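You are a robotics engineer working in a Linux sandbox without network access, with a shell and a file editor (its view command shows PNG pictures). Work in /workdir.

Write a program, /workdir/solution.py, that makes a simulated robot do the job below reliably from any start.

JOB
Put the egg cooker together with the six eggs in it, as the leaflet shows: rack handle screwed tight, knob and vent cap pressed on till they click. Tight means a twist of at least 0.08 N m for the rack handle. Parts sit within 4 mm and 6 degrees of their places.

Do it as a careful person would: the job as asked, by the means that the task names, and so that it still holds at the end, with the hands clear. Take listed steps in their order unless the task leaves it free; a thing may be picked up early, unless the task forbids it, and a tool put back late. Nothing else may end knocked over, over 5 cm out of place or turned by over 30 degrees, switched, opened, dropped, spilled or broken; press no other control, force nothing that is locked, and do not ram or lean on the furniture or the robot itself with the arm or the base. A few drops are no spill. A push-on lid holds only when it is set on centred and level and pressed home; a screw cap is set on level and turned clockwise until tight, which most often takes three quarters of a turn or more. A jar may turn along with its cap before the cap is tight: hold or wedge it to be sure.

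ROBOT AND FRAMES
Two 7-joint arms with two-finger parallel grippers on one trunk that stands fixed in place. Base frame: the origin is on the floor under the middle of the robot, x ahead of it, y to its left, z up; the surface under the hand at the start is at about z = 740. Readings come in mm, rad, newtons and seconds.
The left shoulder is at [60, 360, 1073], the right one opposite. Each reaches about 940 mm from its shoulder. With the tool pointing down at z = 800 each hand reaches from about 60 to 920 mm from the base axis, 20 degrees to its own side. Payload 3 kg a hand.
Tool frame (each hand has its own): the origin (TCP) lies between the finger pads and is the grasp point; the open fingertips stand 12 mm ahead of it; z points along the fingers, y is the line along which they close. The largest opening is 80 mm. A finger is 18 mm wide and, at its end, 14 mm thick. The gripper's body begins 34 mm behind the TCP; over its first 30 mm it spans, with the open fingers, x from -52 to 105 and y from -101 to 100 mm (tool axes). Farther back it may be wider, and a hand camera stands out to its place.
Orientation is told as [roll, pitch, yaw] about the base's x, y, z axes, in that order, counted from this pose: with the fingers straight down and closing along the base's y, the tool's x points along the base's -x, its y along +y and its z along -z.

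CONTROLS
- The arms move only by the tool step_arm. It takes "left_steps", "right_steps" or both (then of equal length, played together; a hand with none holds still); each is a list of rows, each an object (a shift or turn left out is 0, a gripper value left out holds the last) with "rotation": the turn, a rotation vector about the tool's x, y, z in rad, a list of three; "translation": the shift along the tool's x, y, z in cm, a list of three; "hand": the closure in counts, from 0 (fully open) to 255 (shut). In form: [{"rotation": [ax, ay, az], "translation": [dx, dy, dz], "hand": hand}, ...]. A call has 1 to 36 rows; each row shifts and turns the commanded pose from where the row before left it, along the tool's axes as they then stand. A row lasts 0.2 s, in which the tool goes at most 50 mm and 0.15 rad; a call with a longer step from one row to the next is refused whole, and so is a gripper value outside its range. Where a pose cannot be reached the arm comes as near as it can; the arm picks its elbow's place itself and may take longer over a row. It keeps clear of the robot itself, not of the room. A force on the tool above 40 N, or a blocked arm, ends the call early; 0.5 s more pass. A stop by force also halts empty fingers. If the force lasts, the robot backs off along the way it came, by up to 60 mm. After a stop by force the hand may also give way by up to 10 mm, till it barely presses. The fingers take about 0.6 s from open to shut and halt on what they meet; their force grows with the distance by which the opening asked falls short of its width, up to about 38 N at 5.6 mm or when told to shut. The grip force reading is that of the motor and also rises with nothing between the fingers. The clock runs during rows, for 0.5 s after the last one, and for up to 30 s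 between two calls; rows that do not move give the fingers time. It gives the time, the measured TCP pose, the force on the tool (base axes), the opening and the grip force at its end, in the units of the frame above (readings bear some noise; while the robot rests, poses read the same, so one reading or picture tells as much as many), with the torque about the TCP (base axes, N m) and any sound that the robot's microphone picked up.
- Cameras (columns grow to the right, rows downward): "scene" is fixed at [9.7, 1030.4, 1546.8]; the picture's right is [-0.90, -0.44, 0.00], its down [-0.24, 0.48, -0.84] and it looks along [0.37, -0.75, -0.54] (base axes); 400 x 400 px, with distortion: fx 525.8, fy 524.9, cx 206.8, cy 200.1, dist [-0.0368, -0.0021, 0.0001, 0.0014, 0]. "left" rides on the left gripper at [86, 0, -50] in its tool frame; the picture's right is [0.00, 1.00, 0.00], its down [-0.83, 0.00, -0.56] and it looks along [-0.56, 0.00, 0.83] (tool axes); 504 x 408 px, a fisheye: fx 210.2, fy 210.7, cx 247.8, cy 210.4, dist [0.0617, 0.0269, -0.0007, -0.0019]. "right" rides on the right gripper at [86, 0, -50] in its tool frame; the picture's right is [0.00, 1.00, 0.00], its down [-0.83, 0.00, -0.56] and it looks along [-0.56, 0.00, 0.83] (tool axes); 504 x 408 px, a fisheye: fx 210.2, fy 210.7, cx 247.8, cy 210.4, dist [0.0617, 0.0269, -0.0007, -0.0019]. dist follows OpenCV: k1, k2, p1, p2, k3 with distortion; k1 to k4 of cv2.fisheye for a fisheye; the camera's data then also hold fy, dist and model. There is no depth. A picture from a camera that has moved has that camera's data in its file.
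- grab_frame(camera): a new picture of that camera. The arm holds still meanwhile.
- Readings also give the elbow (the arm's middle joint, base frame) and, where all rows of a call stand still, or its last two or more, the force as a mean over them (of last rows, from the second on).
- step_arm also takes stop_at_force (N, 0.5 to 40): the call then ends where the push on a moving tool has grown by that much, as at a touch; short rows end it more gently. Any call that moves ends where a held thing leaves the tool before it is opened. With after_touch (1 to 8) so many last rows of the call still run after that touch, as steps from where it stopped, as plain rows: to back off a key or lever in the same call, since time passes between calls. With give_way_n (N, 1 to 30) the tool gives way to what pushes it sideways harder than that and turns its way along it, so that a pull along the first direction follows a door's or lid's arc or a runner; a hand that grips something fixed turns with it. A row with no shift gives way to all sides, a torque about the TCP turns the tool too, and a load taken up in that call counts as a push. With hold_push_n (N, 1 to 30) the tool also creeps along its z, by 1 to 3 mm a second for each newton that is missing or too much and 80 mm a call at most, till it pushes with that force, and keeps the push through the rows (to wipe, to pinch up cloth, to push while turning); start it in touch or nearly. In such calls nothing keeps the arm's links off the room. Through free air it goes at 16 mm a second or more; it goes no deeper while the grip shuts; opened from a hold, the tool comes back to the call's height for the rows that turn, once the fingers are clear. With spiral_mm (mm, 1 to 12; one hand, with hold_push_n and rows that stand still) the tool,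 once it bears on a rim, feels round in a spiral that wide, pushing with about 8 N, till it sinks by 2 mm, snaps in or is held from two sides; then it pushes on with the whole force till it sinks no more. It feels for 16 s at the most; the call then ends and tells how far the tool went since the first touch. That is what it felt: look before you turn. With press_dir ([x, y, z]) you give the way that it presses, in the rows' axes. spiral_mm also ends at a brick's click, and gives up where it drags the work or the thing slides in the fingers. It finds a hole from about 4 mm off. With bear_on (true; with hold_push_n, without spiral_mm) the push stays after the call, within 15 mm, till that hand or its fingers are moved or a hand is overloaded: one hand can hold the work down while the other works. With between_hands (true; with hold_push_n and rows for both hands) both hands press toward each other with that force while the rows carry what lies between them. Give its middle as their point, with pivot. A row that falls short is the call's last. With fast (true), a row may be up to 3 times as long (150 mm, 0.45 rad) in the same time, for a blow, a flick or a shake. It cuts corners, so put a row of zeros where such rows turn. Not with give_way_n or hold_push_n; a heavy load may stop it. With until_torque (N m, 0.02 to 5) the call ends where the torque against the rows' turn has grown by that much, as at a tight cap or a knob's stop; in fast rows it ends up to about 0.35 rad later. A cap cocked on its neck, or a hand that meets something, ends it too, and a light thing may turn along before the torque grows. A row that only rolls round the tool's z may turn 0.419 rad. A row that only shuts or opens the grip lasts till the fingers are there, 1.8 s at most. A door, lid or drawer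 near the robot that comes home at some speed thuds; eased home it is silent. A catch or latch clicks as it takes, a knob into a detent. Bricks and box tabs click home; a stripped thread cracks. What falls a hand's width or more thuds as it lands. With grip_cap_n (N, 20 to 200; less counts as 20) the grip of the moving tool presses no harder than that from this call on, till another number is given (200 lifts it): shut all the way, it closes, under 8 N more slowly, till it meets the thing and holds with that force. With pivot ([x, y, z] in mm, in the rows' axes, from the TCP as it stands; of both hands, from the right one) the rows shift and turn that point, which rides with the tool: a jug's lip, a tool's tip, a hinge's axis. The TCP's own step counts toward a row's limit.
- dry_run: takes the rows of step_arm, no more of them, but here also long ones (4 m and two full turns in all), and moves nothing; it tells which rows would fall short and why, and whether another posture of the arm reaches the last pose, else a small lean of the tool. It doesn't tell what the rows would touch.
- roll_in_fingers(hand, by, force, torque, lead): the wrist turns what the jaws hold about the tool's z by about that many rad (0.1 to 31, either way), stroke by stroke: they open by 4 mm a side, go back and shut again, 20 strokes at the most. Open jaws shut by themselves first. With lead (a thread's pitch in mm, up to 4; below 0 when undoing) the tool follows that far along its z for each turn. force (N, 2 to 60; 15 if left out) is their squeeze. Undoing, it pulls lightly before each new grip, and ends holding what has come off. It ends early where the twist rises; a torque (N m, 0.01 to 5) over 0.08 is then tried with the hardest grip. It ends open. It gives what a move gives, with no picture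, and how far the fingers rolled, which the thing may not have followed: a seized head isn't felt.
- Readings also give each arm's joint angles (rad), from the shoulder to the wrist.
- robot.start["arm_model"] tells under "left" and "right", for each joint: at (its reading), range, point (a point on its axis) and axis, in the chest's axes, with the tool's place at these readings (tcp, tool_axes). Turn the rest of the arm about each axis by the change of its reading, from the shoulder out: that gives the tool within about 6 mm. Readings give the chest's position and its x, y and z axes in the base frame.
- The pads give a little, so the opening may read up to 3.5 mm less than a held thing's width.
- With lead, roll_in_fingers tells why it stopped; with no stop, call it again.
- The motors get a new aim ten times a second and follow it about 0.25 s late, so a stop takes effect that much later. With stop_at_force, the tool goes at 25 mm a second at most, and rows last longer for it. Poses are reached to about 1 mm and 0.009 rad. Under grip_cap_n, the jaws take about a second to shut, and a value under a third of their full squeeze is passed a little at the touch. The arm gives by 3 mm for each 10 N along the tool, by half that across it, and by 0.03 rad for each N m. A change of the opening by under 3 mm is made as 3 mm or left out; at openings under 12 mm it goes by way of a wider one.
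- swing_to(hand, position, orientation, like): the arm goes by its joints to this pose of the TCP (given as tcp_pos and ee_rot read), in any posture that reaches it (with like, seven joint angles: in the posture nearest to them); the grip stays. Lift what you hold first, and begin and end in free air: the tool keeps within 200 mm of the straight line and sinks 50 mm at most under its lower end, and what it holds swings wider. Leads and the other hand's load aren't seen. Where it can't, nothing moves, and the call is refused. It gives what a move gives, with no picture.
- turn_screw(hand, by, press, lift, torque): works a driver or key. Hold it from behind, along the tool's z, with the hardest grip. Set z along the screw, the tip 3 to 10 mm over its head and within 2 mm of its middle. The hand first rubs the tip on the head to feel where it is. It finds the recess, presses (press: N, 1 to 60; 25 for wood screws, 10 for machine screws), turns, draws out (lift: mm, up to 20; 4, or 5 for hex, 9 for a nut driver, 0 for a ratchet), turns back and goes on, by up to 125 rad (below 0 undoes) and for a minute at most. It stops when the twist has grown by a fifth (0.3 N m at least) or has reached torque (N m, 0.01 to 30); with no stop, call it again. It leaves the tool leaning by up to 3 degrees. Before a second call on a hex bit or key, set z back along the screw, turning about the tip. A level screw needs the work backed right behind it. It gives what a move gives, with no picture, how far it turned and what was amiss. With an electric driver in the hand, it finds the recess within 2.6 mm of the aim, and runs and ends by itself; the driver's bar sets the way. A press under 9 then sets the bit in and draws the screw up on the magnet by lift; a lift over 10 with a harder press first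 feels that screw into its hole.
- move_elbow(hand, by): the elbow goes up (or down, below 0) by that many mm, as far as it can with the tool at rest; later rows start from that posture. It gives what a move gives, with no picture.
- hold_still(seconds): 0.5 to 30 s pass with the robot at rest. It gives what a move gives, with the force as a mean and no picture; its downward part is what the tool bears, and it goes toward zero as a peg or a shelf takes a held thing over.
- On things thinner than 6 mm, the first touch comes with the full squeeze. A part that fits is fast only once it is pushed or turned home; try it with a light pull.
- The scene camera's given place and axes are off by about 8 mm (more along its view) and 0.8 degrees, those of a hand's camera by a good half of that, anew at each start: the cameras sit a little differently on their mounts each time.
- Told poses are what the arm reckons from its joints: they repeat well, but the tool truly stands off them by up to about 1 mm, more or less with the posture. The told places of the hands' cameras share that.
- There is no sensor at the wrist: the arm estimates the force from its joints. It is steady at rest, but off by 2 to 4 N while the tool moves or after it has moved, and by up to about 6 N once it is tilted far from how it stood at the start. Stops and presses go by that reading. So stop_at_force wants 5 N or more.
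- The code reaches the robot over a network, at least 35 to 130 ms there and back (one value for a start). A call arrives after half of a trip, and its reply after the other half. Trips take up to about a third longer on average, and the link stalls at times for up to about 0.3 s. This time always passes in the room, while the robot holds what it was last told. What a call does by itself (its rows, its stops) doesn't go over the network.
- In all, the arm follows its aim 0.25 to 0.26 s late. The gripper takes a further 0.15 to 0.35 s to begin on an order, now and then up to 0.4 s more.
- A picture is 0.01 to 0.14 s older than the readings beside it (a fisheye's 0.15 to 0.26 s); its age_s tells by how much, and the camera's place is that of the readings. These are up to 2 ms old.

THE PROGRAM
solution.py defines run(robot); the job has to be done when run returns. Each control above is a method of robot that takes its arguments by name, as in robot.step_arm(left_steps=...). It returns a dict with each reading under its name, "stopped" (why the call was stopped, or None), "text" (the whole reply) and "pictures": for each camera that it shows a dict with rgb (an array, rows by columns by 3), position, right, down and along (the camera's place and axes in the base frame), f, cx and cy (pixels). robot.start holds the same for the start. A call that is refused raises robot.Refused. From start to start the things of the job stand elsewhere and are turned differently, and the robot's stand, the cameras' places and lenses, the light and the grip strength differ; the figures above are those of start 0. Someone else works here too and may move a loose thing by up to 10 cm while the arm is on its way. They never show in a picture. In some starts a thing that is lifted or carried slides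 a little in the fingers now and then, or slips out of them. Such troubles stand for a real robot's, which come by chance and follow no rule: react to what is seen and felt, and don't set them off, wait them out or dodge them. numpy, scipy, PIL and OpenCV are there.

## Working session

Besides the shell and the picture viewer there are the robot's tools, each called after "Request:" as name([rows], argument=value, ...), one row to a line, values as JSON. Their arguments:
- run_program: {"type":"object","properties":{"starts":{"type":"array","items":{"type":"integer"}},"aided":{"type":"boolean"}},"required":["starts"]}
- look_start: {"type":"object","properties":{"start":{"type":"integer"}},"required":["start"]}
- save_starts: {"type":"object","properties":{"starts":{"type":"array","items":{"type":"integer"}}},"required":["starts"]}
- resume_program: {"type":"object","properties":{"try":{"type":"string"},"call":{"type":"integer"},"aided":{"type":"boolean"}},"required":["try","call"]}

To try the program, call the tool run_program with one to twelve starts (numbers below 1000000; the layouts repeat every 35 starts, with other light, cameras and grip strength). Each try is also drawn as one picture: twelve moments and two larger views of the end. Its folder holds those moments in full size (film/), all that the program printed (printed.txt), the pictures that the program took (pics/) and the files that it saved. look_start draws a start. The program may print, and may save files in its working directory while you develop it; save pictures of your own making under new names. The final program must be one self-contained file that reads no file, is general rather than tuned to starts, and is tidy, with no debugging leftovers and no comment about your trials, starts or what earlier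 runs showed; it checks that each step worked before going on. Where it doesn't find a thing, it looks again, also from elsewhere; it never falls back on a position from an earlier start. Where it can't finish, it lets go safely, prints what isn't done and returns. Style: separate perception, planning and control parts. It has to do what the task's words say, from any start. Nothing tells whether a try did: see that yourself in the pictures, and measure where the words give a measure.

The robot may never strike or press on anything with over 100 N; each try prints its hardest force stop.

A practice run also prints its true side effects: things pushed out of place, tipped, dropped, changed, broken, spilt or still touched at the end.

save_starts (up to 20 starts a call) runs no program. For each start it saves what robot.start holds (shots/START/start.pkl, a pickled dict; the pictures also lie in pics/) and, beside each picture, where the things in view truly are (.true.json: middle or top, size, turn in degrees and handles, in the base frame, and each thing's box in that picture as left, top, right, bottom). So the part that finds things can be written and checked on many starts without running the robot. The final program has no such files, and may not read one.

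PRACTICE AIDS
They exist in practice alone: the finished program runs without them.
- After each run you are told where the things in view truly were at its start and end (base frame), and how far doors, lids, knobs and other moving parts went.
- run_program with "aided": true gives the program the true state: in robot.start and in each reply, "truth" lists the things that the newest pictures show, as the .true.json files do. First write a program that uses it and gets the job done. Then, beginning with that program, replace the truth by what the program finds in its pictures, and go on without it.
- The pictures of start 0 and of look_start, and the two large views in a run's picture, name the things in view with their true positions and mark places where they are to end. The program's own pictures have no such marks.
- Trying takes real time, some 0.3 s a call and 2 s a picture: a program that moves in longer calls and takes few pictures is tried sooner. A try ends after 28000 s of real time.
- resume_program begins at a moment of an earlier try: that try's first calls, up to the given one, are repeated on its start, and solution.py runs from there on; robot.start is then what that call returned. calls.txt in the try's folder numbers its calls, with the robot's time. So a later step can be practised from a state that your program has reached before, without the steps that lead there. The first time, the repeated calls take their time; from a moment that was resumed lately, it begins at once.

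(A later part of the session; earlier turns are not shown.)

```bash
cd /workdir && sed -n 1,280p src/h_job.py
```

```text
# =============================================================================
# The job
# =============================================================================

# Where the left hand's camera surveys the table from: x, y, height, yaw and pitch in degrees.
SURVEY = [(360, 340, 340, 0, 15), (660, 340, 385, -70, 15), (630, 120, 385, -10, 8),
          (520, 230, 385, -150, 10), (360, 70, 340, 40, 15)]
TIGHT = 0.15  # N m, for the rack handle
MOST_LEAN = math.radians(4.2)  # of an egg in its hole


class Load:
    """A part between the fingers."""

    def __init__(self, part, pick, hand, opening):
        self.part, self.grip, self.opening, self.origin = part, pick.grip, opening, part.pose
        self.in_hand = hand.inverse() @ part.pose
        self.in_hand.p[1] -= self.in_hand.to_world(UP * self.grip.heights[0])[1]


class Job:
    def __init__(self, robot):
        self.arms = [Arm(robot, "left"), Arm(robot, "right")]
        self.scene = Scene()
        self.seats = leaflet_steps()
        self.strategy = Strategy(self.scene, self.seats)
        self.load = None
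        self.doubts = []
        self.straightened = []
        self.survey_shifts = itertools.cycle((0, 40, 20))

    def misgive(self, place, message, lost=None):
        """A picture that belies what is known is a trouble, unless a look after the same doubt has borne that out."""
        if not any(said == message and np.linalg.norm(place - where) < 6 for said, where in self.doubts):
            self.doubts.append((message, place))
            if lost:
                self.forget(lost)
            raise Trouble(message)

    def forget(self, part):
        """Takes it that the part has to be found anew."""
        self.scene.parts.remove(part)
        for seat in self.seats:
            if seat.part is part:
                seat.part, seat.done = None, False

    # -- getting about

    def travel(self, pose, opening=None):
        """Takes the working hand, with what it holds, over everything to the pose."""
        arm, load = self.arm, self.load
        hand = np.concatenate([hand_skin(arm.opening), hand_skin(opening or arm.opening), WRIST_SKIN])
        terrain = Terrain(self.scene.others(load and load.part))
        if load:
            skin = load.in_hand.to_world(load.part.shape.skin)
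            arm.hop(LowRoute(arm.kinematics, arm.pose, pose, hand, skin, terrain, self.scene.table).poses(), pose, 30)
        else:
            arm.hop(high_route(arm.kinematics, arm.pose, pose, hand, terrain), pose, 48, opening)

    def use(self, arm):
        """Makes the arm the working one; the other gets out of the way."""
        for other in sorted(self.arms, key=lambda other: other is arm):
            self.arm = other
            if other.twisted or other is not arm and other.miss(other.rest) > 20:
                self.travel(other.rest)
                if other.twisted:
                    other.swing_to_rest()

    # -- finding things

    def overview(self):
        """Pictures of the whole table, from both hands; each time from places a little apart from the last."""
        views, shift = [], next(self.survey_shifts)
        for arm in self.arms:
            self.use(arm)
            sign = arm.kinematics.sign
            for x, y, height, yaw, pitch in SURVEY:
                place = (x - shift, sign * (y + shift), TABLE + height)
                self.travel(camera_at(place, math.radians(sign * yaw), math.radians(pitch)), 80)
                views.append(arm.look())
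        return views

    def look_at(self, place, plan, preferred=None):
        """Pictures of a place from the poses that a plan gives for an arm, taken by the handier arm."""
        def merit(arm):
            effort = abs(np.linalg.norm((place - arm.kinematics.shoulder)[:2]) - 450)
            return 1000 * len(poses[arm]) + 500 * (arm is preferred) + 100 * (arm is self.arm) - effort

        poses, views = {arm: plan(arm.kinematics) for arm in self.arms}, []
        self.use(max(self.arms, key=merit))
        for pose in poses[self.arm]:
            self.travel(pose, 80)
            views.append(self.arm.look())
        return views

    def look_closer(self, place, height=270, arm=None):
        terrain = Terrain(self.scene.parts)
        return self.look_at(place, lambda kinematics: lookouts(kinematics, terrain, place, height), arm)

    def examine(self, guess):
        """Looks at a part from all round; gives the best supported way in which it may lie, as (support, part)."""
        others = self.scene.others(guess)
        terrain = Terrain(others)
        unseen = [max(shape.height, 2 * shape.radius) for shape in self.scene.missing() if not shape.decks]
        lowest = TABLE + Terrain.CLUTTER_HEIGHT + max(unseen, default=0) + 5
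        views = self.look_at(guess.middle, lambda kinematics: close_ups(kinematics, terrain, guess, lowest))
        score, part = identify(views, guess, others)
        log('EXAMINED', guess.shape.name, round(score, 2), guess.middle.round(), part.middle.round(1), round(np.degrees(part.pose.tilt)), (views, guess, others))  #DEV
        return score, part

    def survey(self):
        """Finds all parts, and learns the cameras' mounts and where the table is free."""
        scene, views = self.scene, []
        for _ in range(2):
            views += self.overview()
            scene.calibrate(views)
            if scene.parts:
                scene.add_leaflet(views)
                hints = scene.complete(views, SURE)
                views += [view for hint in hints for view in self.look_closer(hint)]
                if hints:
                    scene.complete(views, LIKELY)
            if not scene.missing():
                break
        if not scene.of(BASE):
            raise Trouble("the cooker's base is nowhere to be seen")
        scene.refine(views)
        cells = np.dstack(np.mgrid[:Terrain.SIZE[0]:2, :Terrain.SIZE[1]:2]) * Terrain.CELL + Terrain.CORNER
        scene.table, scene.clutter = (np.kron(mask, np.ones((2, 2), bool))
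                                      for mask in map_table(views, scene.parts, cells))
        scene.felt = np.zeros_like(scene.clutter)
        self.seats[0].part, self.seats[0].done = scene.of(BASE)[0], True

    def adopt(self, part):
        """Notes a part that has been found again; it may have come to sit in its seat."""
        part.strayed = True
        self.scene.parts.append(part)
        for seat in self.seats:
            if seat.shape is part.shape and not seat.part and seat.on.part and not seat.fastens:
                if seat.holds(part) and part.pose.tilt < min(MOST_LEAN, 2.5 / part.shape.radius):
                    seat.part, seat.done, part.on = part, True, seat.on.part

    def find_missing(self, views, place, doubtful):
        """Examines the places where the pictures suggest missing parts; finds that aren't plain go to doubtful."""
        scene = self.scene
        for shape in scene.missing():
            for guess in scene.guesses(views, shape, place)[:scene.lacks(shape) + 2]:
                examined = [part for _, part in doubtful if part.shape is shape]
                if scene.lacks(shape) and not guess.overlaps(scene.parts + examined):
                    score, part = self.examine(guess)
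                    if score > shape.plain:
                        self.adopt(part)
                    else:
                        doubtful.append((score, part))
            if shape.decks and scene.lacks(shape):
                return  # the hand mustn't go low while a large part is unaccounted for

    def look_again(self, place, everywhere):
        """Brings the scene up to date round a place, and farther off if something is missing then."""
        self.arm.move(self.arm.pose.raised(max(0, TABLE + 280 - self.arm.pose.p[2])))
        if self.arm.shortfalls:
            self.arm.swing_to_rest()
        doubtful = []
        for look in (lambda: self.look_closer(place), self.overview):
            views = look()
            self.scene.review(views)
            self.find_missing(views, place, doubtful)
            if not self.scene.missing() and not everywhere:
                break
        for score, part in best_finds(doubtful, self.scene.parts):
            if self.scene.lacks(part.shape) and score > 0.7 * part.shape.plain:
                self.adopt(part)

    def look_over_cooker(self, height, arm=None):
        top = self.scene.stack()[-1]
        views = self.look_closer(top.middle, top.middle[2] - TABLE + height, arm)
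        self.scene.follow_cooker(views)
        return views

    def sits_right(self, views, seat):
        """Measures a part in its seat; tells whether it sits right, or None if it is hidden."""
        self.scene.move(seat.part, seat.shape.alike_near(seat.goal, seat.part.pose))
        seen = self.scene.locate(views, seat.part, doubt(2, 0.05), 6)
        toppled = seen and seat.shape is EGG and self.scene.lies_otherwise(views, seat.part)
        return seen and seat.holds(seat.part) and not toppled

    def inspect(self, seats, arm=None):
        """Looks at the parts in these seats; any that two looks don't find sitting right has to be set in anew."""
        for height in (210, 170):
            views = self.look_over_cooker(height, arm)
            seats = [seat for seat in seats if self.sits_right(views, seat) is False]
            if not seats:
                return
        for seat in seats:
            self.forget(seat.part)
        raise Trouble(f"the {seats[0].shape.name} doesn't sit right")

    def inspect_loose(self, arm=None):
        """Inspects all that only lies in its seat, and that nothing covers yet."""
        top = self.scene.stack()[-1]
        self.inspect([seat for seat in self.seats if seat.part and not seat.fastens and not seat.shape.decks
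                      and seat.part.on in (top, self.seats[0].part)], arm)

    # -- taking

    def reach_for(self, part, pick):
        """Brings the open fingers round the part, with a last look just before they get there."""
        arm = self.arm
        rise = part.skin[:, 2].max() - pick.hand.to_world(hand_skin(pick.grip.wide))[:, 2].min()
        self.travel(pick.hand.raised(rise + 10), pick.grip.wide)
        if not self.scene.locate([arm.look()], part, sliding(part.shape, 3, 0.3)):
            self.misgive(part.middle, f"the {part.shape.name} isn't where it was", lost=part)
        hand = part.shape.alike_near(part.pose, pick.part_pose) @ pick.grasp
        if np.linalg.norm(hand.p - pick.hand.p) > max(pick.clearance, 4) or hand.angle_to(pick.hand) > 0.3:
            raise Shift(f"the {part.shape.name} has shifted")
        arm.move(hand.raised(rise + 6), 10)
        if not arm.feel_to(hand, 5, 8):
            self.scene.felt |= Terrain.low_cells(arm.pose.to_world(hand_skin(arm.opening)))
            self.scene.clutter |= self.scene.felt
            arm.move(arm.pose.raised(30))
            raise Trouble(f"the hand didn't get round the {part.shape.name}")

    def take(self, part, pick):
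        arm, grip = self.arm, pick.grip
        self.reach_for(part, pick)
        arm.set_opening(0, grip_cap_n=grip.force)
        if abs(arm.opening - grip.width + 1) > 3.5:
            self.open_and_rise(max(grip.wide, arm.opening + 8))
            raise Trouble(f"the fingers missed the {part.shape.name}")
        self.load, part.strayed = Load(part, pick, arm.pose, arm.opening), False
        self.lift()

    def past_handle(self, hand):
        """The sideways shift with which a held egg gets past the head of the rack handle."""
        for handle in self.scene.of(HANDLE):
            away = (hand.p - handle.middle) * (1, 1, 0)
            if self.load.part.shape is EGG and handle.on and np.linalg.norm(away) < 80:
                return 10 * unit(away)
        return np.zeros(3)

    def lift(self):
        pose = self.arm.pose
        self.check_hold(self.arm.move(pose.raised(15).shifted(self.past_handle(pose)), 5))

    def check_hold(self, in_doubt=False):
        """Makes sure that the part is still between the fingers; they shut again if it may have slid."""
        arm, load = self.arm, self.load
        if in_doubt or arm.opening < load.opening - 3:
            arm.set_opening(0)
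            load.opening = arm.opening
        if arm.opening < 8:
            self.load = None
            self.forget(load.part)
            raise Trouble(f"the {load.part.shape.name} slipped out of the fingers")

    def draw_out(self, move):
        """Draws a part that the fingers can't get round along the table; it has to be found anew then."""
        arm = self.arm
        self.travel(move.pick.hand.raised(10), 0)
        arm.touch_down(move.pick.hand)
        arm.move(arm.pose.raised(-1.5))
        arm.move(arm.pose.shifted(move.place.hand.p - move.pick.hand.p), 3, stop_at_force=12)
        arm.move(arm.pose.raised(30))
        self.forget(move.part)
        raise DeadEnd(f"the {move.part.shape.name} can't be taken where it lies")

    # -- setting down

    def carry(self, pose):
        """Takes the held part to the hand's pose, and sees how it lies in the fingers then; gives the picture."""
        arm, load = self.arm, self.load
        if np.linalg.norm((pose.p - arm.pose.p)[:2]) < 12 and pose.angle_to(arm.pose) < 0.35:
            self.check_hold(arm.move(pose, 10))
        else:
            self.travel(pose)
            self.check_hold()
        view = arm.look()
```

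```bash
cd /workdir && sed -n 280,540p src/h_job.py; sed -n 172,192p src/f_plan.py
```

```text
        view = arm.look()
        load.part.pose = view.hand @ load.in_hand
        self.scene.locate_held(view, load.part)
        load.in_hand = view.hand.inverse() @ load.part.pose
        return view

    def locate_carrier(self, view, seat, reach):
        """Measures the part that a seat is on, starting from its proper height, so that errors don't add up."""
        part = seat.on.part
        self.scene.move(part, part.pose.raised(seat.on.level - part.pose.p[2]))
        return self.scene.locate([view], part, sliding(part.shape, 1.5, 0.5), reach)

    def aim(self, place, seat=None):
        """Holds the part just over the place, looks, and tells the hand's pose that sets it down there."""
        arm, load, part = self.arm, self.load, self.load.part
        entry = seat.entry if seat else 0
        for _ in range(2):
            view = self.carry(place.hand.raised(entry + 18).shifted(self.past_handle(place.hand)))
            if seat and self.locate_carrier(view, seat, 5) is False:
                self.misgive(seat.goal.p, f"the {seat.on.shape.name} isn't where it was")
            goal = seat.goal if seat else place.part_pose
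            planned = part.shape.alike_near(goal, place.part_pose) @ place.grasp
            hand = part.shape.alike_near(goal, part.pose) @ load.in_hand.inverse()
            if np.linalg.norm(hand.p - planned.p) < max(4, place.clearance - 2) and hand.angle_to(planned) < 0.1:
                break
            planner = Planner(part, self.scene.others(part), self.scene.clutter)
            _, place = planner.best(arm.kinematics, planner.places(load.in_hand.inverse(), load.grip, goal), hand)
            log('  replanned', place and place.clearance)  #DEV
            if place is None:
                raise Trouble(f"the {part.shape.name} can't be set down as it lies in the fingers")
            hand = place.hand
        self.check_hold(arm.move(hand.raised(entry + 6), 10))
        return hand

    def open_and_rise(self, opening):
        self.arm.set_opening(min(opening, 80))
        self.arm.move(self.arm.pose.raised(20), 5)
        self.arm.move(self.arm.pose.raised(25))

    def let_go(self):
        """Opens the fingers, rises and gives a picture from there."""
        load, self.load = self.load, None
        load.part.pose = self.arm.pose @ load.in_hand
        self.open_and_rise(load.grip.loose)
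        return self.arm.look()

    def set_aside(self, place):
        """Sets the held part down out of the cooker."""
        part = self.load.part
        self.arm.touch_down(self.aim(place))
        self.check_hold()
        view = self.let_go()
        part.pose = part.shape.settled(part.pose, min(part.floor, Part(part.shape, place.part_pose).floor))
        if part.shape is EGG or self.scene.locate([view], part, sliding(part.shape, 3, 0.3)) is False:
            score, found = self.examine(part)
            if score < 0.8 * part.shape.plain:
                self.forget(part)
                raise Trouble(f"the {part.shape.name} didn't stay where it was set down")
            part.pose = found.pose

    def thread(self, seat, place):
        """Brings the held handle onto its stud; it isn't lifted again, as it may have caught in the thread."""
        arm = self.arm
        hand = self.aim(place, seat)
        first = arm.touch_down(hand)
        for spiral in (4, 7):
            if arm.height_over(hand) > max(first - 3.5, seat.entry / 2):
                arm.press(8, spiral)
        log('  threaded', round(first, 1), (arm.pose.p - hand.p).round(1))  #DEV
        self.check_hold()
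        return False

    def insert(self, seat, place):
        """Brings the held part into its seat; tells whether it clicked."""
        arm = self.arm
        for attempt in range(3):
            hand = self.aim(place, seat)
            height, clicked = arm.touch_down(hand), False
            log('  touch', round(height, 1))  #DEV
            if seat.press or attempt and height > seat.entry / 2:
                clicked = arm.press(seat.press or 8, spiral=3 + attempt)
                log('  pressed', clicked, (arm.pose.p - hand.p).round(1))  #DEV
            self.check_hold()
            if clicked or arm.height_over(hand) < seat.entry / 2:
                return clicked or seat.press > 0 and arm.press(30)
            self.lift()
        raise Trouble(f"the {seat.shape.name} doesn't go into its seat")

    def fill(self, seat, place):
        part = self.load.part
        clicked = (self.thread if seat.shape is HANDLE else self.insert)(seat, place)
        view = self.let_go()
        seen = self.scene.locate([view], part, doubt(1.5, 0.04), 0)
        log('SEATED', seat.shape.name, seen, seat.goal.to_local(part.middle).round(1) - part.shape.middle, round(np.degrees((seat.goal.inverse() @ part.pose).tilt), 1), 'q3', self.arm.joints[2])  #DEV
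        seat.part, part.on = part, seat.on.part
        if seat.shape is EGG and seen and self.leans(seat, view):
            seat.part = part.on = None
            return
        if not clicked and not (seen and seat.holds(part)):
            self.inspect([seat], self.arm)
        seat.done = clicked or not seat.fastens

    def leans(self, seat, view):
        """Measures an egg in its hole from two sides; tells whether it leans so that it is best set in anew."""
        arm, egg, rack = self.arm, seat.part, seat.on.part
        terrain = Terrain(self.scene.parts)
        sides = (view.hand.turned(about_z(angle), egg.middle) for angle in (-1.5, 1.5))
        sides = (pose.raised(max(0, terrain.lack(pose.to_world(hand_skin(80)), 9))) for pose in sides)
        sides = [pose for pose in sides if arm.kinematics.reach(pose) is not None]
        views = [view]
        if sides:
            self.travel(max(sides, key=lambda pose: np.linalg.norm(pose.to_world(CAMERA) - rack.middle)), 80)
            views.append(arm.look())
        lean = np.zeros(3)
        for view in views:
            self.locate_carrier(view, seat, 0)
            lean += self.scene.lean_across(view, egg, seat.goal)
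        log('LEAN', round(np.degrees(np.linalg.norm(lean)), 1))  #DEV
        if np.linalg.norm(lean) < MOST_LEAN or self.straightened.count(egg) >= 3:
            return False
        self.straightened.append(egg)
        egg.pose = seat.goal.turned(turn(lean), seat.goal.to_world(EGG.middle - UP * EGG_ROCKS))
        planner = Planner(egg, self.scene.others(egg), None)
        return planner.transfer(dict.fromkeys(self.arms, 0), seat.goal) is not None

    # -- making fast

    def over_axis(self, part, height):
        """The hand's pose with the fingers straight down on the part's axis, and the wrist in mid range."""
        return Pose(part.pose.to_world(UP * height), hand_turn(self.arm.kinematics.middle_yaw(part.pose.p)))

    def push_home(self, seat):
        """Presses a part that hasn't clicked yet from above, with shut fingers."""
        arm, part = self.arm, seat.part
        hand = self.over_axis(part, part.shape.height + 12)
        self.travel(hand.raised(10), 1)
        arm.touch_down(hand)
        clicked = arm.press(30)
        sunk = arm.height_over(self.over_axis(Part(seat.shape, seat.goal), part.shape.height + 12)) < 1.5
        arm.move(arm.pose.raised(30))
        if not clicked and not sunk:
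            raise Trouble(f"the {part.shape.name} doesn't click home")

    def screw(self, seat):
        """Turns the handle till it is tight; one that binds at once is eased and turned on anew."""
        arm, part = self.arm, seat.part
        self.scene.move(part, Pose([*part.pose.p[:2], seat.goal.p[2] + 3]))
        self.reach_for(part, Stop(self.over_axis(part, 37), part.pose, GRIPS[HANDLE], 6))
        rolled, tight = arm.roll(50, TIGHT)
        log('  roll', rolled, tight, arm.pose.p, arm.reply.get('heard'))  #DEV
        if tight and rolled < 8:
            arm.roll(-rolled - 2, 2 * TIGHT)
            rolled, tight = arm.roll(50, TIGHT)
        self.open_and_rise(GRIPS[HANDLE].wide)
        if not tight:
            self.forget(part)
            raise Trouble("the rack handle doesn't get tight")
        views = [arm.look()]
        self.scene.follow_cooker(views)
        if not self.sits_right(views, seat):
            self.misgive(seat.goal.p, "the rack handle doesn't look screwed home")

    # -- the order of work

    def step(self):
        """Does the next thing that is to be done."""
        for seat in self.seats:
            if seat.part and not seat.done:
                (self.screw if seat.shape is HANDLE else self.push_home)(seat)
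                seat.done = True
                return
        move = self.strategy.next_move({arm: (arm is self.arm) - 5.0 * arm.shortfalls for arm in self.arms})
        if move is None:
            place = self.seats[0].part.middle
            for part in self.scene.loose():
                if part.strayed:
                    self.forget(part)
                    place = part.middle
            raise DeadEnd(f"there is no way to go on with the {self.undone()[0]}", place)
        log('plan', move.part.shape.name, 'seat' if move.seat else 'SHIFT', move.arm.side, round(move.merit, 1), [(s.clearance, s.hand.p.round(), round(np.degrees(np.arccos(np.clip(-s.hand.axis[2],-1,1)))), round(np.degrees(move.arm.kinematics.split(s.hand)[1]))) for s in (move.pick, move.place)])  #DEV
        if move.seat and move.seat.shape.decks:
            self.inspect_loose(move.arm)
        self.use(move.arm)
        if move.pick.grip is None:
            self.draw_out(move)
        self.take(move.part, move.pick)
        if move.seat:
            self.fill(move.seat, move.place)
        else:
            self.set_aside(move.place)
        for arm in self.arms:
            arm.shortfalls = 0

    def undone(self):
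        return [seat.shape.name for seat in self.seats if not seat.done]

    def put_back(self):
        """Frees the hand: what it still holds goes back to where it came from, or failing that straight down."""
        arm, load = self.arm, self.load
        if not load:
            return
        self.check_hold(in_doubt=True)
        origin, load.origin = load.origin, None
        if origin:
            self.set_aside(Stop(origin @ load.in_hand.inverse(), origin, load.grip, 0))
        else:
            arm.feel_to(arm.pose.raised(TABLE - arm.pose.p[2]), 2, 5)
            self.let_go()
            self.forget(load.part)

    def work(self):
        """Goes through the steps; after a trouble it frees the hand, looks again and goes on."""
        self.survey()
        fewest, setbacks = len(self.seats), []  # the kinds of the troubles since the work last got further
        unsure = self.seats[0].part.middle if self.scene.missing() else None
        while True:
            try:
                if unsure is not None:
                    self.put_back()
                    self.look_again(unsure, everywhere=len(setbacks) % 4 == 0)
                    unsure = None
                while self.undone():
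                    self.step()
                self.inspect_loose()
                return
            except Trouble as trouble:
                log('TROUBLE', trouble)  #DEV
                if len(self.undone()) < fewest:
                    fewest, setbacks = len(self.undone()), []
                setbacks.append(type(trouble))
                if len(setbacks) > 16 or setbacks.count(DeadEnd) > 5:
                    raise
                if unsure is None and not (isinstance(trouble, Shift) and setbacks.count(Shift) % 2):
                    unsure = self.arm.pose.p if trouble.place is None else trouble.place
                if not isinstance(trouble, Shift):
                    self.strategy.shifted.clear()

    def withdraw(self):
        """Sets down what is still held and takes both hands out of the way."""
        for action in (self.put_back, self.put_back, lambda: self.use(None)):
            try:
                action()
            except Trouble as trouble:
                print(f"While withdrawing: {trouble}.")


def run(robot):
    job = Job(robot)
    try:
        job.work()
    except Trouble as trouble:
        print(f"Stopped: {trouble}. Not in place: {', '.join(dict.fromkeys(job.undone()))}.")
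    job.withdraw()

    def best(self, kinematics, stops, near=None):
        """The best of the stops that the arm reaches without touching anything, and its merit."""
        def merit(stop):
            yaw = kinematics.split(stop.hand)[1]
            usual = kinematics.bearing(stop.hand.p) if near is None else kinematics.split(near)[1]
            reach = np.linalg.norm((stop.hand.p - kinematics.shoulder)[:2])
            return stop.merit - 0.4 * abs(yaw - usual) - (max(0, abs(reach - 530) - 100) / 120) ** 2

        for value, stop in sorted(((merit(stop), stop) for stop in stops), key=lambda pair: -pair[0]):
            joints = kinematics.reach(stop.hand)
            if joints is not None and kinematics.solve(stop.hand.raised(70), joints) is not None:
                centres, radii = kinematics.balls(joints)
                if self.terrain.lack(centres[:, None] + radii[:, None, None] * BALL_SKIN, 6) <= 0:
                    return value, stop
        return -math.inf, None

    def picks(self, spare):
        """Stops that take the part, in groups that hold it alike; by its usual grip, or also by the spare ones."""
        shape = self.part.shape
        for grip in [GRIPS[shape], *(SPARE_GRIPS.get(shape, ()) if spare else ())]:
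```

```bash
cd /workdir && cat dev/dbg.py; ls runs/027_start127; grep -n "forearm\|blocked" runs/027_start127/log.txt | cut -c1-260 | head -30; grep -n "forearm\|blocked\|leant" runs/022_start76/log.txt runs/025_start111/log.txt | cut -c1-260 | head
```

```text
import pickle as _pk, time as _tm
class Spy:
    """Logs each call and keeps each picture."""
    def __init__(s,robot):
        s._r=robot; s.start=robot.start; s.Refused=robot.Refused; s.f=open('log.txt','w'); s.n=0; s.shots=[]; s.last=dict(robot.start); s.tag=''
    def log(s,*a): print(*a,file=s.f,flush=True)
    def __getattr__(s,name):
        def f(**k):
            s.n+=1
            try: r=getattr(s._r,name)(**k)
            except Exception as e:
                s.log('#%d'%s.n,name,'EXC',e); raise
            if name=='grab_frame':
                c=k['camera']; p=dict(r['pictures'][c]); p.update(cam=c,tag=s.tag,call=s.n,truth=r.get('truth'),t=s.last['time_s'])
                if c!='scene': p.update(tcp=s.last[c+'_tcp_pos'],ee=s.last[c+'_ee_rot'],width=s.last[c+'_width'],joints=s.last[c+'_joint angles'])
                s.shots.append(p); s.log('#%d'%s.n,'shot',len(s.shots)-1,c,s.tag)
            elif name=='dry_run': s.log('#%d'%s.n,'dry',r['text'])
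            else:
                s.last=r; h=k.get('hand') or ('left' if 'left_steps' in k else 'right' if 'right_steps' in k else getattr(s,'h','left')); s.h=h
                o={a:b for a,b in k.items() if not a.endswith('_steps') and a!='hand'}
                ex=[(a,b) for a,b in r.items() if a not in ('text','truth','pictures','stopped','time_s','arm_model') and not a.startswith(('left_','right_','chest')) and 'joints allow' not in a and not a.startswith('stopped in')]
                s.log('#%d'%s.n,name[:4],h[0],len(k.get(h+'_steps',[])),o or '','t%.1f'%r['time_s'],r[h+'_tcp_pos'],[round(float(np.degrees(a)),1) for a in r[h+'_ee_rot']],'F',r[h+'_ft_force'],'w',r[h+'_width'],'g',r[h+'_gripper_force'],(r['stopped'] or '').replace('; the commanded pose now lies on the row\'s line, as far along as the tool got','').replace('the force on the tool changed by as much as was asked','touch'),ex or '')
            return r
        return f
    def save(s): _pk.dump(s.shots,open('shots.pkl','wb'))

_SPY=None; _LOCS=[]
_vi=View.__init__
def _vinit(s,*a):
    _vi(s,*a); s.idx=len(_SPY.shots)-1
View.__init__=_vinit
_loc=Scene.locate
def _locate(s,views,part,*a,**k):
    _LOCS.append(dict(views=[(v.idx,v.mount.error.copy(),v.mount.table_tint.copy()) for v in views],parts=[(p.shape.name,p.pose.p,p.pose.R) for p in s.parts],i=s.parts.index(part),a=a,k=k))
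    return _loc(s,views,part,*a,**k)
Scene.locate=_locate
_EXAM=[]
def log(*a):
    if a[0]=='EXAMINED':
        vs,g,o=a[-1]; a=a[:-1]
        _EXAM.append(dict(views=[(v.idx,v.mount.error.copy(),v.mount.table_tint.copy()) for v in vs],parts=[(p.shape.name,p.pose.p,p.pose.R) for p in [g]+o],i=0,out=a))
    if _SPY: _SPY.log('>',*a)
_run=run
def run(robot):
    global _SPY
    np.set_printoptions(precision=2,suppress=True,linewidth=200,legacy='1.25')
    _SPY=Spy(robot)
    try: _run(_SPY)
    except Exception:
        import traceback; _SPY.log(traceback.format_exc()); print(traceback.format_exc()[-300:])
    finally: _SPY.save(); _pk.dump(_LOCS,open('locs.pkl','wb')); _pk.dump(_EXAM,open('exam.pkl','wb'))
calls.txt
exam.pkl
film
film.png
locs.pkl
log.txt
pics
printed.txt
shots.pkl
solution.py
542:#355 step r 30  t968.7 [877.8, -185.2, 853.9] [-0.3, 41.0, -177.6] F [2.0, 2.4, -0.2] w 66.8 g 0.1 stopped in row 29 (right hand): the arm was blocked (forearm on something outside); the commanded pose is now the measured one [('the right forearm leant on 
543:> TROUBLE stopped in row 29 (right hand): the arm was blocked (forearm on something outside); the commanded pose is now the measured one
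544:#356 step r 10  t971.2 [877.9, -185.0, 1017.5] [-0.3, 40.8, -177.6] F [0.4, 0.9, -0.4] w 66.8 g 0.0  [('the right forearm leant on something, up to 10 N', ''), ('stops so far', 1)]
553:#361 step r 23  t990.4 [881.8, -184.3, 854.0] [-1.0, 40.6, -178.2] F [0.4, 2.0, 0.2] w 68.6 g 0.1 stopped in row 22 (right hand): the arm was blocked (forearm on something outside); the commanded pose is now the measured one [('the right forearm leant on s
554:> TROUBLE stopped in row 22 (right hand): the arm was blocked (forearm on something outside); the commanded pose is now the measured one
555:#362 step r 10  t993.0 [881.4, -184.1, 1018.1] [-1.0, 40.4, -178.2] F [1.1, 1.5, 0.4] w 68.6 g 0.1  [('the right forearm leant on something, up to 11 N', ''), ('hardest press of base, trunk or arm so far', '55 N'), ('stops so far', 2)]
564:#367 step r 23  t1012.0 [881.6, -183.5, 857.8] [-0.1, 41.3, -177.5] F [0.6, 2.1, 0.1] w 66.7 g 0.2 stopped in row 21 (right hand): the arm was blocked (forearm on something outside); the commanded pose is now the measured one [('the right forearm leant on 
565:> TROUBLE stopped in row 21 (right hand): the arm was blocked (forearm on something outside); the commanded pose is now the measured one
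566:#368 step r 10  t1014.6 [881.4, -183.5, 1017.0] [-0.1, 41.1, -177.6] F [1.1, 1.1, 0.0] w 66.7 g 0.0  [('the right forearm leant on something, up to 13 N', ''), ('hardest press of base, trunk or arm so far', '55 N'), ('stops so far', 3)]
575:#373 step r 23  t1033.7 [882.1, -185.2, 858.7] [0.0, 41.5, -177.4] F [-0.6, 1.0, -0.6] w 68.5 g 0.1 stopped in row 21 (right hand): the arm was blocked (forearm on something outside); the commanded pose is now the measured one [('the right forearm leant on
576:> TROUBLE stopped in row 21 (right hand): the arm was blocked (forearm on something outside); the commanded pose is now the measured one
577:#374 step r 10  t1036.3 [882.6, -184.8, 1017.1] [0.0, 41.2, -177.4] F [0.4, 1.2, -0.7] w 68.5 g 0.1  [('the right forearm leant on something, up to 11 N', ''), ('hardest press of base, trunk or arm so far', '55 N'), ('stops so far', 4)]
612:#402 step r 36  t1102.4 [877.4, -184.8, 845.1] [0.0, 39.9, -177.5] F [1.0, 1.8, -0.6] w 67.7 g 0.1 stopped in row 36 (right hand): the arm was blocked (forearm on something outside); the commanded pose is now the measured one [('the right forearm leant on 
613:> TROUBLE stopped in row 36 (right hand): the arm was blocked (forearm on something outside); the commanded pose is now the measured one
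623:#408 step r 23  t1124.0 [877.6, -186.0, 845.7] [0.0, 40.2, -177.6] F [0.4, 2.1, -0.4] w 66.8 g 0.1 stopped in row 21 (right hand): the arm was blocked (forearm on something outside); the commanded pose is now the measured one [('the right forearm leant on 
624:> TROUBLE stopped in row 21 (right hand): the arm was blocked (forearm on something outside); the commanded pose is now the measured one
625:#409 step r 10  t1126.5 [877.2, -186.2, 1019.7] [0.0, 40.1, -177.7] F [1.8, 1.3, 1.0] w 66.8 g 0.1  [('the right forearm leant on something, up to 5 N', ''), ('hardest press of base, trunk or arm so far', '55 N'), ('stops so far', 6)]
634:#414 step r 23  t1145.5 [877.0, -184.9, 846.0] [0.2, 40.1, -177.8] F [0.8, -0.1, 0.6] w 67.8 g 0.1 stopped in row 21 (right hand): the arm was blocked (forearm on something outside); the commanded pose is now the measured one [('the right forearm leant on 
635:> TROUBLE stopped in row 21 (right hand): the arm was blocked (forearm on something outside); the commanded pose is now the measured one
645:#420 step r 22  t1166.9 [877.2, -185.5, 845.1] [0.1, 39.7, -177.8] F [0.2, 1.6, -0.8] w 67.8 g 0.0 stopped in row 20 (right hand): the arm was blocked (forearm on something outside); the commanded pose is now the measured one [('the right forearm leant on 
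646:> TROUBLE stopped in row 20 (right hand): the arm was blocked (forearm on something outside); the commanded pose is now the measured one
runs/022_start76/log.txt:506:#318 step r 5 {'stop_at_force': 8} t852.2 [866.2, -132.8, 783.4] [-0.1, 20.5, 161.6] F [-0.4, -0.9, -1.7] w 66.8 g 0.1  [('the right forearm leant on something, up to 23 N', '')]
runs/022_start76/log.txt:507:#319 step r 3  t853.4 [863.9, -133.6, 805.3] [0.4, 20.1, 161.8] F [-0.2, -1.1, -1.5] w 66.8 g 0.0  [('the right forearm leant on something, up to 20 N', '')]
runs/025_start111/log.txt:639:#414 step r 5 {'stop_at_force': 8} t1034.4 [865.5, -134.7, 781.0] [0.2, -20.4, -3.4] F [0.3, 0.1, 0.3] w 67.0 g 0.2  [('the right forearm leant on something, up to 17 N', '')]
runs/025_start111/log.txt:640:#415 step r 3  t1035.5 [863.9, -135.9, 805.6] [0.0, -20.0, -3.4] F [0.1, -0.4, -0.3] w 67.0 g 0.1  [('the right forearm leant on something, up to 17 N', '')]
```

```bash
cd /workdir && sed -n 530,545p runs/027_start127/log.txt | cut -c1-330; cat runs/027_start127/printed.txt | head -20; ls runs/027_start127/film; cat dev/lib.py | head -60
```

```text
>   locate upper tier 0.49 [ 0.2 -4.   1.2] [ 0.  -0.  -0.1]
#348 step l 3  t945.5 [610.8, -103.0, 919.6] [0.1, -10.6, -140.5] F [1.3, 1.7, 0.3] w 56.2 g 19.3  
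#349 step l 18 {'stop_at_force': 5} t949.7 [610.8, -104.1, 899.3] [0.0, -10.6, -140.0] F [0.7, -0.2, -0.1] w 56.2 g 18.9 stopped in row 18 (left hand): touch 
>   touch -1.0
#350 step l 1  t950.8 [610.8, -104.1, 899.3] [0.0, -10.6, -140.0] F [0.7, -0.1, -0.6] w 62.2 g 0.1  
#351 step l 5  t952.4 [611.4, -104.5, 918.8] [0.0, -10.6, -140.0] F [0.7, 0.5, 0.6] w 62.2 g 0.0  
#352 step l 3  t953.6 [611.4, -104.4, 943.5] [0.0, -10.6, -140.0] F [0.6, 1.4, 0.3] w 62.2 g 0.1  
#353 shot 87 left 
>   locate poaching cup 0.66 [0.8 0.2 0.3] [ 0.8 -2.1 -0. ]
> SEATED poaching cup True [ 0.9 -0.4 -0.7] 2.2 q3 0.524
> plan poaching cup SHIFT right 16.9 [(18.0, array([ 873., -185.,  773.]), 40, 183), (18.0, array([604., 180., 772.]), 40, 183)]
#354 step l 20  t962.4 [399.0, 520.0, 1081.6] [0.2, 0.0, 0.0] F [0.0, -1.0, 0.0] w 62.2 g 0.0  
#355 step r 30  t968.7 [877.8, -185.2, 853.9] [-0.3, 41.0, -177.6] F [2.0, 2.4, -0.2] w 66.8 g 0.1 stopped in row 29 (right hand): the arm was blocked (forearm on something outside); the commanded pose is now the measured one [('the right forearm leant on something, up to 41 N', ''), ('stops so far', 1)]
> TROUBLE stopped in row 29 (right hand): the arm was blocked (forearm on something outside); the commanded pose is now the measured one
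#356 step r 10  t971.2 [877.9, -185.0, 1017.5] [-0.3, 40.8, -177.6] F [0.4, 0.9, -0.4] w 66.8 g 0.0  [('the right forearm leant on something, up to 10 N', ''), ('stops so far', 1)]
#357 step r 30  t978.0 [804.3, -135.8, 952.0] [-0.2, 5.7, -34.0] F [-1.0, 2.4, -1.3] w 79.8 g 0.1  [('stops so far', 1)]
00_0s.png
01_28s.png
02_96s.png
03_144s.png
04_197s.png
05_281s.png
06_357s.png
07_575s.png
08_721s.png
09_923s.png
10_1270s.png
11_1375s.png
import glob,pickle,sys,time,os
for f in sorted(glob.glob('/workdir/src/[a-h]*_*.py')): exec(compile(open(f).read(),f,'exec'))
np.set_printoptions(precision=2,suppress=True,linewidth=170)
log=lambda *a:None
SURV={int(d.split('start')[1]):d for d in glob.glob('/workdir/runs/009_*')+glob.glob('/workdir/runs/010_*')}
SURV.update({int(d.split('start')[1]):d for d in glob.glob('/workdir/runs/013_*')+glob.glob('/workdir/runs/014_*') if int(d.split('start')[1]) not in SURV})
def load(d):
    sh=pickle.load(open(d+'/shots.pkl','rb')); M={'left':Mount(),'right':Mount()}
    V=[View(p,Pose(p['tcp'],Rotation.from_euler('xyz',p['ee']).as_matrix()@FINGERS_DOWN),p['width'],M[p['cam']]) for p in sh]
    T={}
    for p in sh:
        for t in p.get('truth') or []: T[(t['name'],tuple(t['centre']))]=t
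    return V,M,list(T.values()),sh
def sheet(ims,cols,out='/workdir/v/a.png'):
    ims=[np.clip(i,0,255).astype(np.uint8) for i in ims]
    ims=[np.dstack([i]*3) if i.ndim==2 else i for i in ims]
    while len(ims)%cols: ims.append(ims[0]*0)
    cv2.imwrite(out,np.vstack([np.hstack(ims[i:i+cols]) for i in range(0,len(ims),cols)])[...,::-1])
def resting(shape,tilt):
    R=turn([0,tilt,0]); pts=(shape.skin-shape.middle)@R.T
    return Pose(-R@shape.middle-UP*pts[:,2].min(),R)
def true_parts(T):
    P=[]
    for t in T:
        n=t['name']; x,y,z=t['centre']; yaw=np.radians(t['yaw']+90)
        S={'egg cooker base':BASE,'egg rack':RACK,'upper tier':TIER,'cooker lid':LID,'poaching cup':CUP,'water beaker':BEAKER,'fresh egg':EGG,'rack handle':HANDLE}.get(n)
        if S is None or t['tilt']>5: continue
        p=Pose.flat(x,y,t['foot_top_z'][0],yaw)
        if S is BASE: p=p@Pose([32.5,0,0])
        P.append(Part(S,p))
    return P
SH={s.name:s for s in (BASE,RACK,TIER,LID,CUP,KNOB,CAP,BEAKER,EGG,HANDLE,LEAFLET)}
def calibrated(s):
    V,M,T,sh=load(SURV[s]); V=V[:10]; ps,ms,vs=pickle.load(open('/workdir/dev/cal.pkl','rb'))[s]
    for c in M: M[c].error=ms[c].copy()
    for v,e in zip(V,vs): v.error=e.copy()
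    learn_table_tint(V[:5]); learn_table_tint(V[5:])
    return V,M,T,sh,[Part(SH[n],Pose(p,R)) for n,p,R in ps]
class A: 
    def __init__(s,side,st): s.side=side; s.kinematics=Kinematics(side,st)
def world(s):
    V,M,T,sh,P=calibrated(s); st=pickle.load(open(f'/workdir/shots/{s}/start.pkl','rb')); arms={A('left',st):0,A('right',st):0}
    f='/workdir/dev/clut%d.pkl'%s
    if not os.path.exists(f):
        cells=np.dstack(np.mgrid[0:800:2,0:1000:2])*1.5+Terrain.CORNER; pickle.dump(map_table(V,P,cells),open(f,'wb'))
    bare,cl=(np.kron(m,np.ones((2,2),bool)) for m in pickle.load(open(f,'rb')))
    by=lambda S:[p for p in P if p.shape is S]; B=by(BASE)[0].pose
    steps=[(by(KNOB)[0],[*SHAFT,29]),(by(BEAKER)[0],[*WELL,14]),(by(RACK)[0],[0,0,40]),(by(HANDLE)[0],[0,0,90])]
    steps+=[(e,[*h,45.5]) for e,h in zip(by(EGG),EGG_HOLES)]+[(by(TIER)[0],[0,0,47.6])]+[(c,[*h,122.6]) for c,h in zip(by(CUP),CUP_HOLES)]+[(by(LID)[0],[0,0,135.6]),(by(CAP)[0],[0,0,206])]
    return P,bare,cl,arms,[(p,B@Pose(g)) for p,g in steps]
lean=lambda st:np.degrees(np.arccos(-st.hand.axis[2]))
def brief(r): return 'NONE' if r is None else '%s c%.0f/%.0f l%.0f/%.0f'%(r[1].side[0],r[2].clearance,r[3].clearance,lean(r[2]),lean(r[3]))
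def locs(d,f='locs'):
    """Recorded locate calls of a run: (views, part, others, record, shot)."""
    V,M,T,sh=load(d); out=[]
    for L in (L for L in pickle.load(open(d+'/'+f+'.pkl','rb')) if L['views']):
        vs=[]
        for i,e,t in L['views']:
            v=V[i]; v.mount=Mount(); v.mount.error=e; v.mount.table_tint=t; v.clear=v._clear_pixels(); vs.append(v)
        P=[Part(SH[n],Pose(p,R)) for n,p,R in L['parts']]; p=P[L['i']]
```

View /workdir/runs/027_start127/film.png

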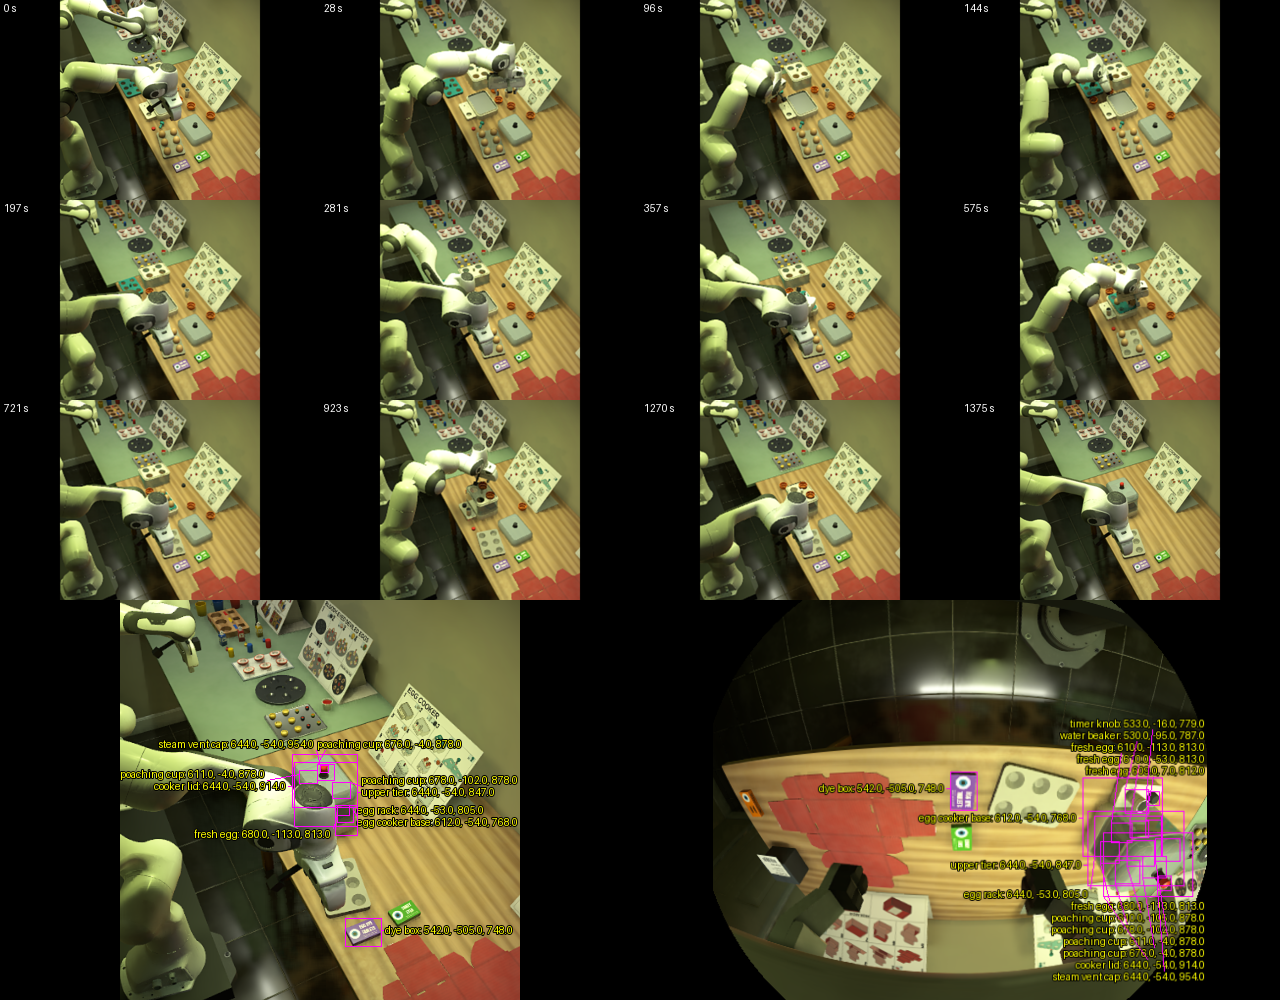

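```bash
cd /workdir && cp solution.py /tmp/sol_027_dev.py && grep -n "^35[3-6]\b\|^ *35[3-6]" runs/027_start127/calls.txt | cut -c1-200; cat > solution.py <<'E'
import numpy as np, cv2
def run(robot):
    s=robot.start
    for k in ('right_tcp_pos','right_joint angles','right_elbow','stopped'): print(k,s.get(k))
    p=robot.grab_frame(camera='scene')['pictures']['scene']
    cv2.imwrite('blocked.png',cv2.resize(np.array(p['rgb'])[...,::-1],None,fx=2,fy=2))
    p=robot.grab_frame(camera='left')['pictures']['left']
    cv2.imwrite('blockedl.png',cv2.resize(np.array(p['rgb'])[...,::-1],None,fx=2,fy=2))
E
```

```text
353:353 953.6 s grab_frame
354:354 962.4 s step_arm
355:355 968.7 s step_arm
356:356 971.2 s step_arm
```

Request:
resume_program(try="027_start127", call=355)

```text
start 127: the program ran to its end; ended at 969 s after 2 calls; force stops 0; side effects: ec tier is still touched; ec cup1 is still touched; picture: runs/028_start127/film.png
truly, at the start (base frame, mm): egg cooker base middle [611.0, -54.0, 768.0], turned -90.0 degrees; egg rack middle [525.0, 217.0, 765.0], turned -89.0 degrees; fresh egg middle [535.0, -276.0, 772.0], turned -102.0 degrees; fresh egg middle [606.0, -291.0, 772.0], turned -102.0 degrees; fresh egg middle [522.0, -337.0, 772.0], turned -102.0 degrees; fresh egg middle [593.0, -352.0, 772.0], turned -102.0 degrees; fresh egg middle [509.0, -397.0, 772.0], turned -102.0 degrees; fresh egg middle [580.0, -412.0, 772.0], turned -102.0 degrees; upper tier middle [738.0, 214.0, 799.0], turned 89.0 degrees; poaching cup middle [790.0, 43.0, 756.0], turned -94.0 degrees; poaching cup middle [767.0, -60.0, 756.0], turned -90.0 degrees; poaching cup middle [814.0, -145.0, 756.0], turned 100.0 degrees; poaching cup middle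 [883.0, -275.0, 756.0], turned 104.0 degrees; cooker lid middle [737.0, -322.0, 778.0], turned -88.0 degrees; water beaker middle [844.0, -39.0, 773.0], turned -166.0 degrees; rack handle middle [568.0, -196.0, 752.0], turned 159.0 degrees
truly, at the end (base frame, mm): egg cooker base middle [611.0, -54.0, 768.0], turned -90.0 degrees; egg rack middle [644.0, -53.0, 805.0], turned -90.0 degrees; fresh egg middle [679.0, 7.0, 812.0], turned -28.0 degrees; fresh egg middle [679.0, -52.0, 813.0], turned -161.0 degrees; fresh egg middle [609.0, 7.0, 812.0], turned -29.0 degrees; fresh egg middle [609.0, -53.0, 813.0], turned 78.0 degrees; fresh egg middle [680.0, -113.0, 813.0], turned -57.0 degrees; fresh egg middle [610.0, -113.0, 813.0], turned -171.0 degrees; upper tier middle [644.0, -52.0, 847.0], turned 91.0 degrees; poaching cup middle [612.0, -101.0, 878.0], turned 128.0 degrees; poaching cup middle [680.0, -101.0, 878.0], turned 33.0 degrees; poaching cup middle [878.0, -185.0, 756.0], turned 102.0 degrees; poaching cup middle [678.0, -3.0, 878.0], turned 107.0 degrees; cooker lid middle [737.0, -322.0, 778.0], turned -88.0 degrees; water beaker middle [530.0, -95.0, 787.0], turned -110.0 degrees; rack handle middle [644.0, -53.0, 843.0], turned -159.0 degrees
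right_tcp_pos [877.7, -185.3, 853.7]
right_joint angles [0.344, 1.007, -0.185, 1.379, -0.094, 0.065, -2.793]
right_elbow [357.9, -269.9, 1173.0]
stopped stopped in row 29 (right hand): the arm was blocked (forearm on something outside); the commanded pose is now the measured one
```

```bash
cd /workdir && cp /tmp/sol_027_dev.py solution.py; ls runs/028_start127; python3 -c "
import cv2,numpy as np
a=cv2.imread('runs/028_start127/blocked.png');b=cv2.imread('runs/028_start127/blockedl.png')
cv2.imwrite('v/a.png',np.hstack([a,b[:800]]))"
```

```text
blocked.png
blockedl.png
calls.txt
film
film.png
pics
printed.txt
solution.py
```

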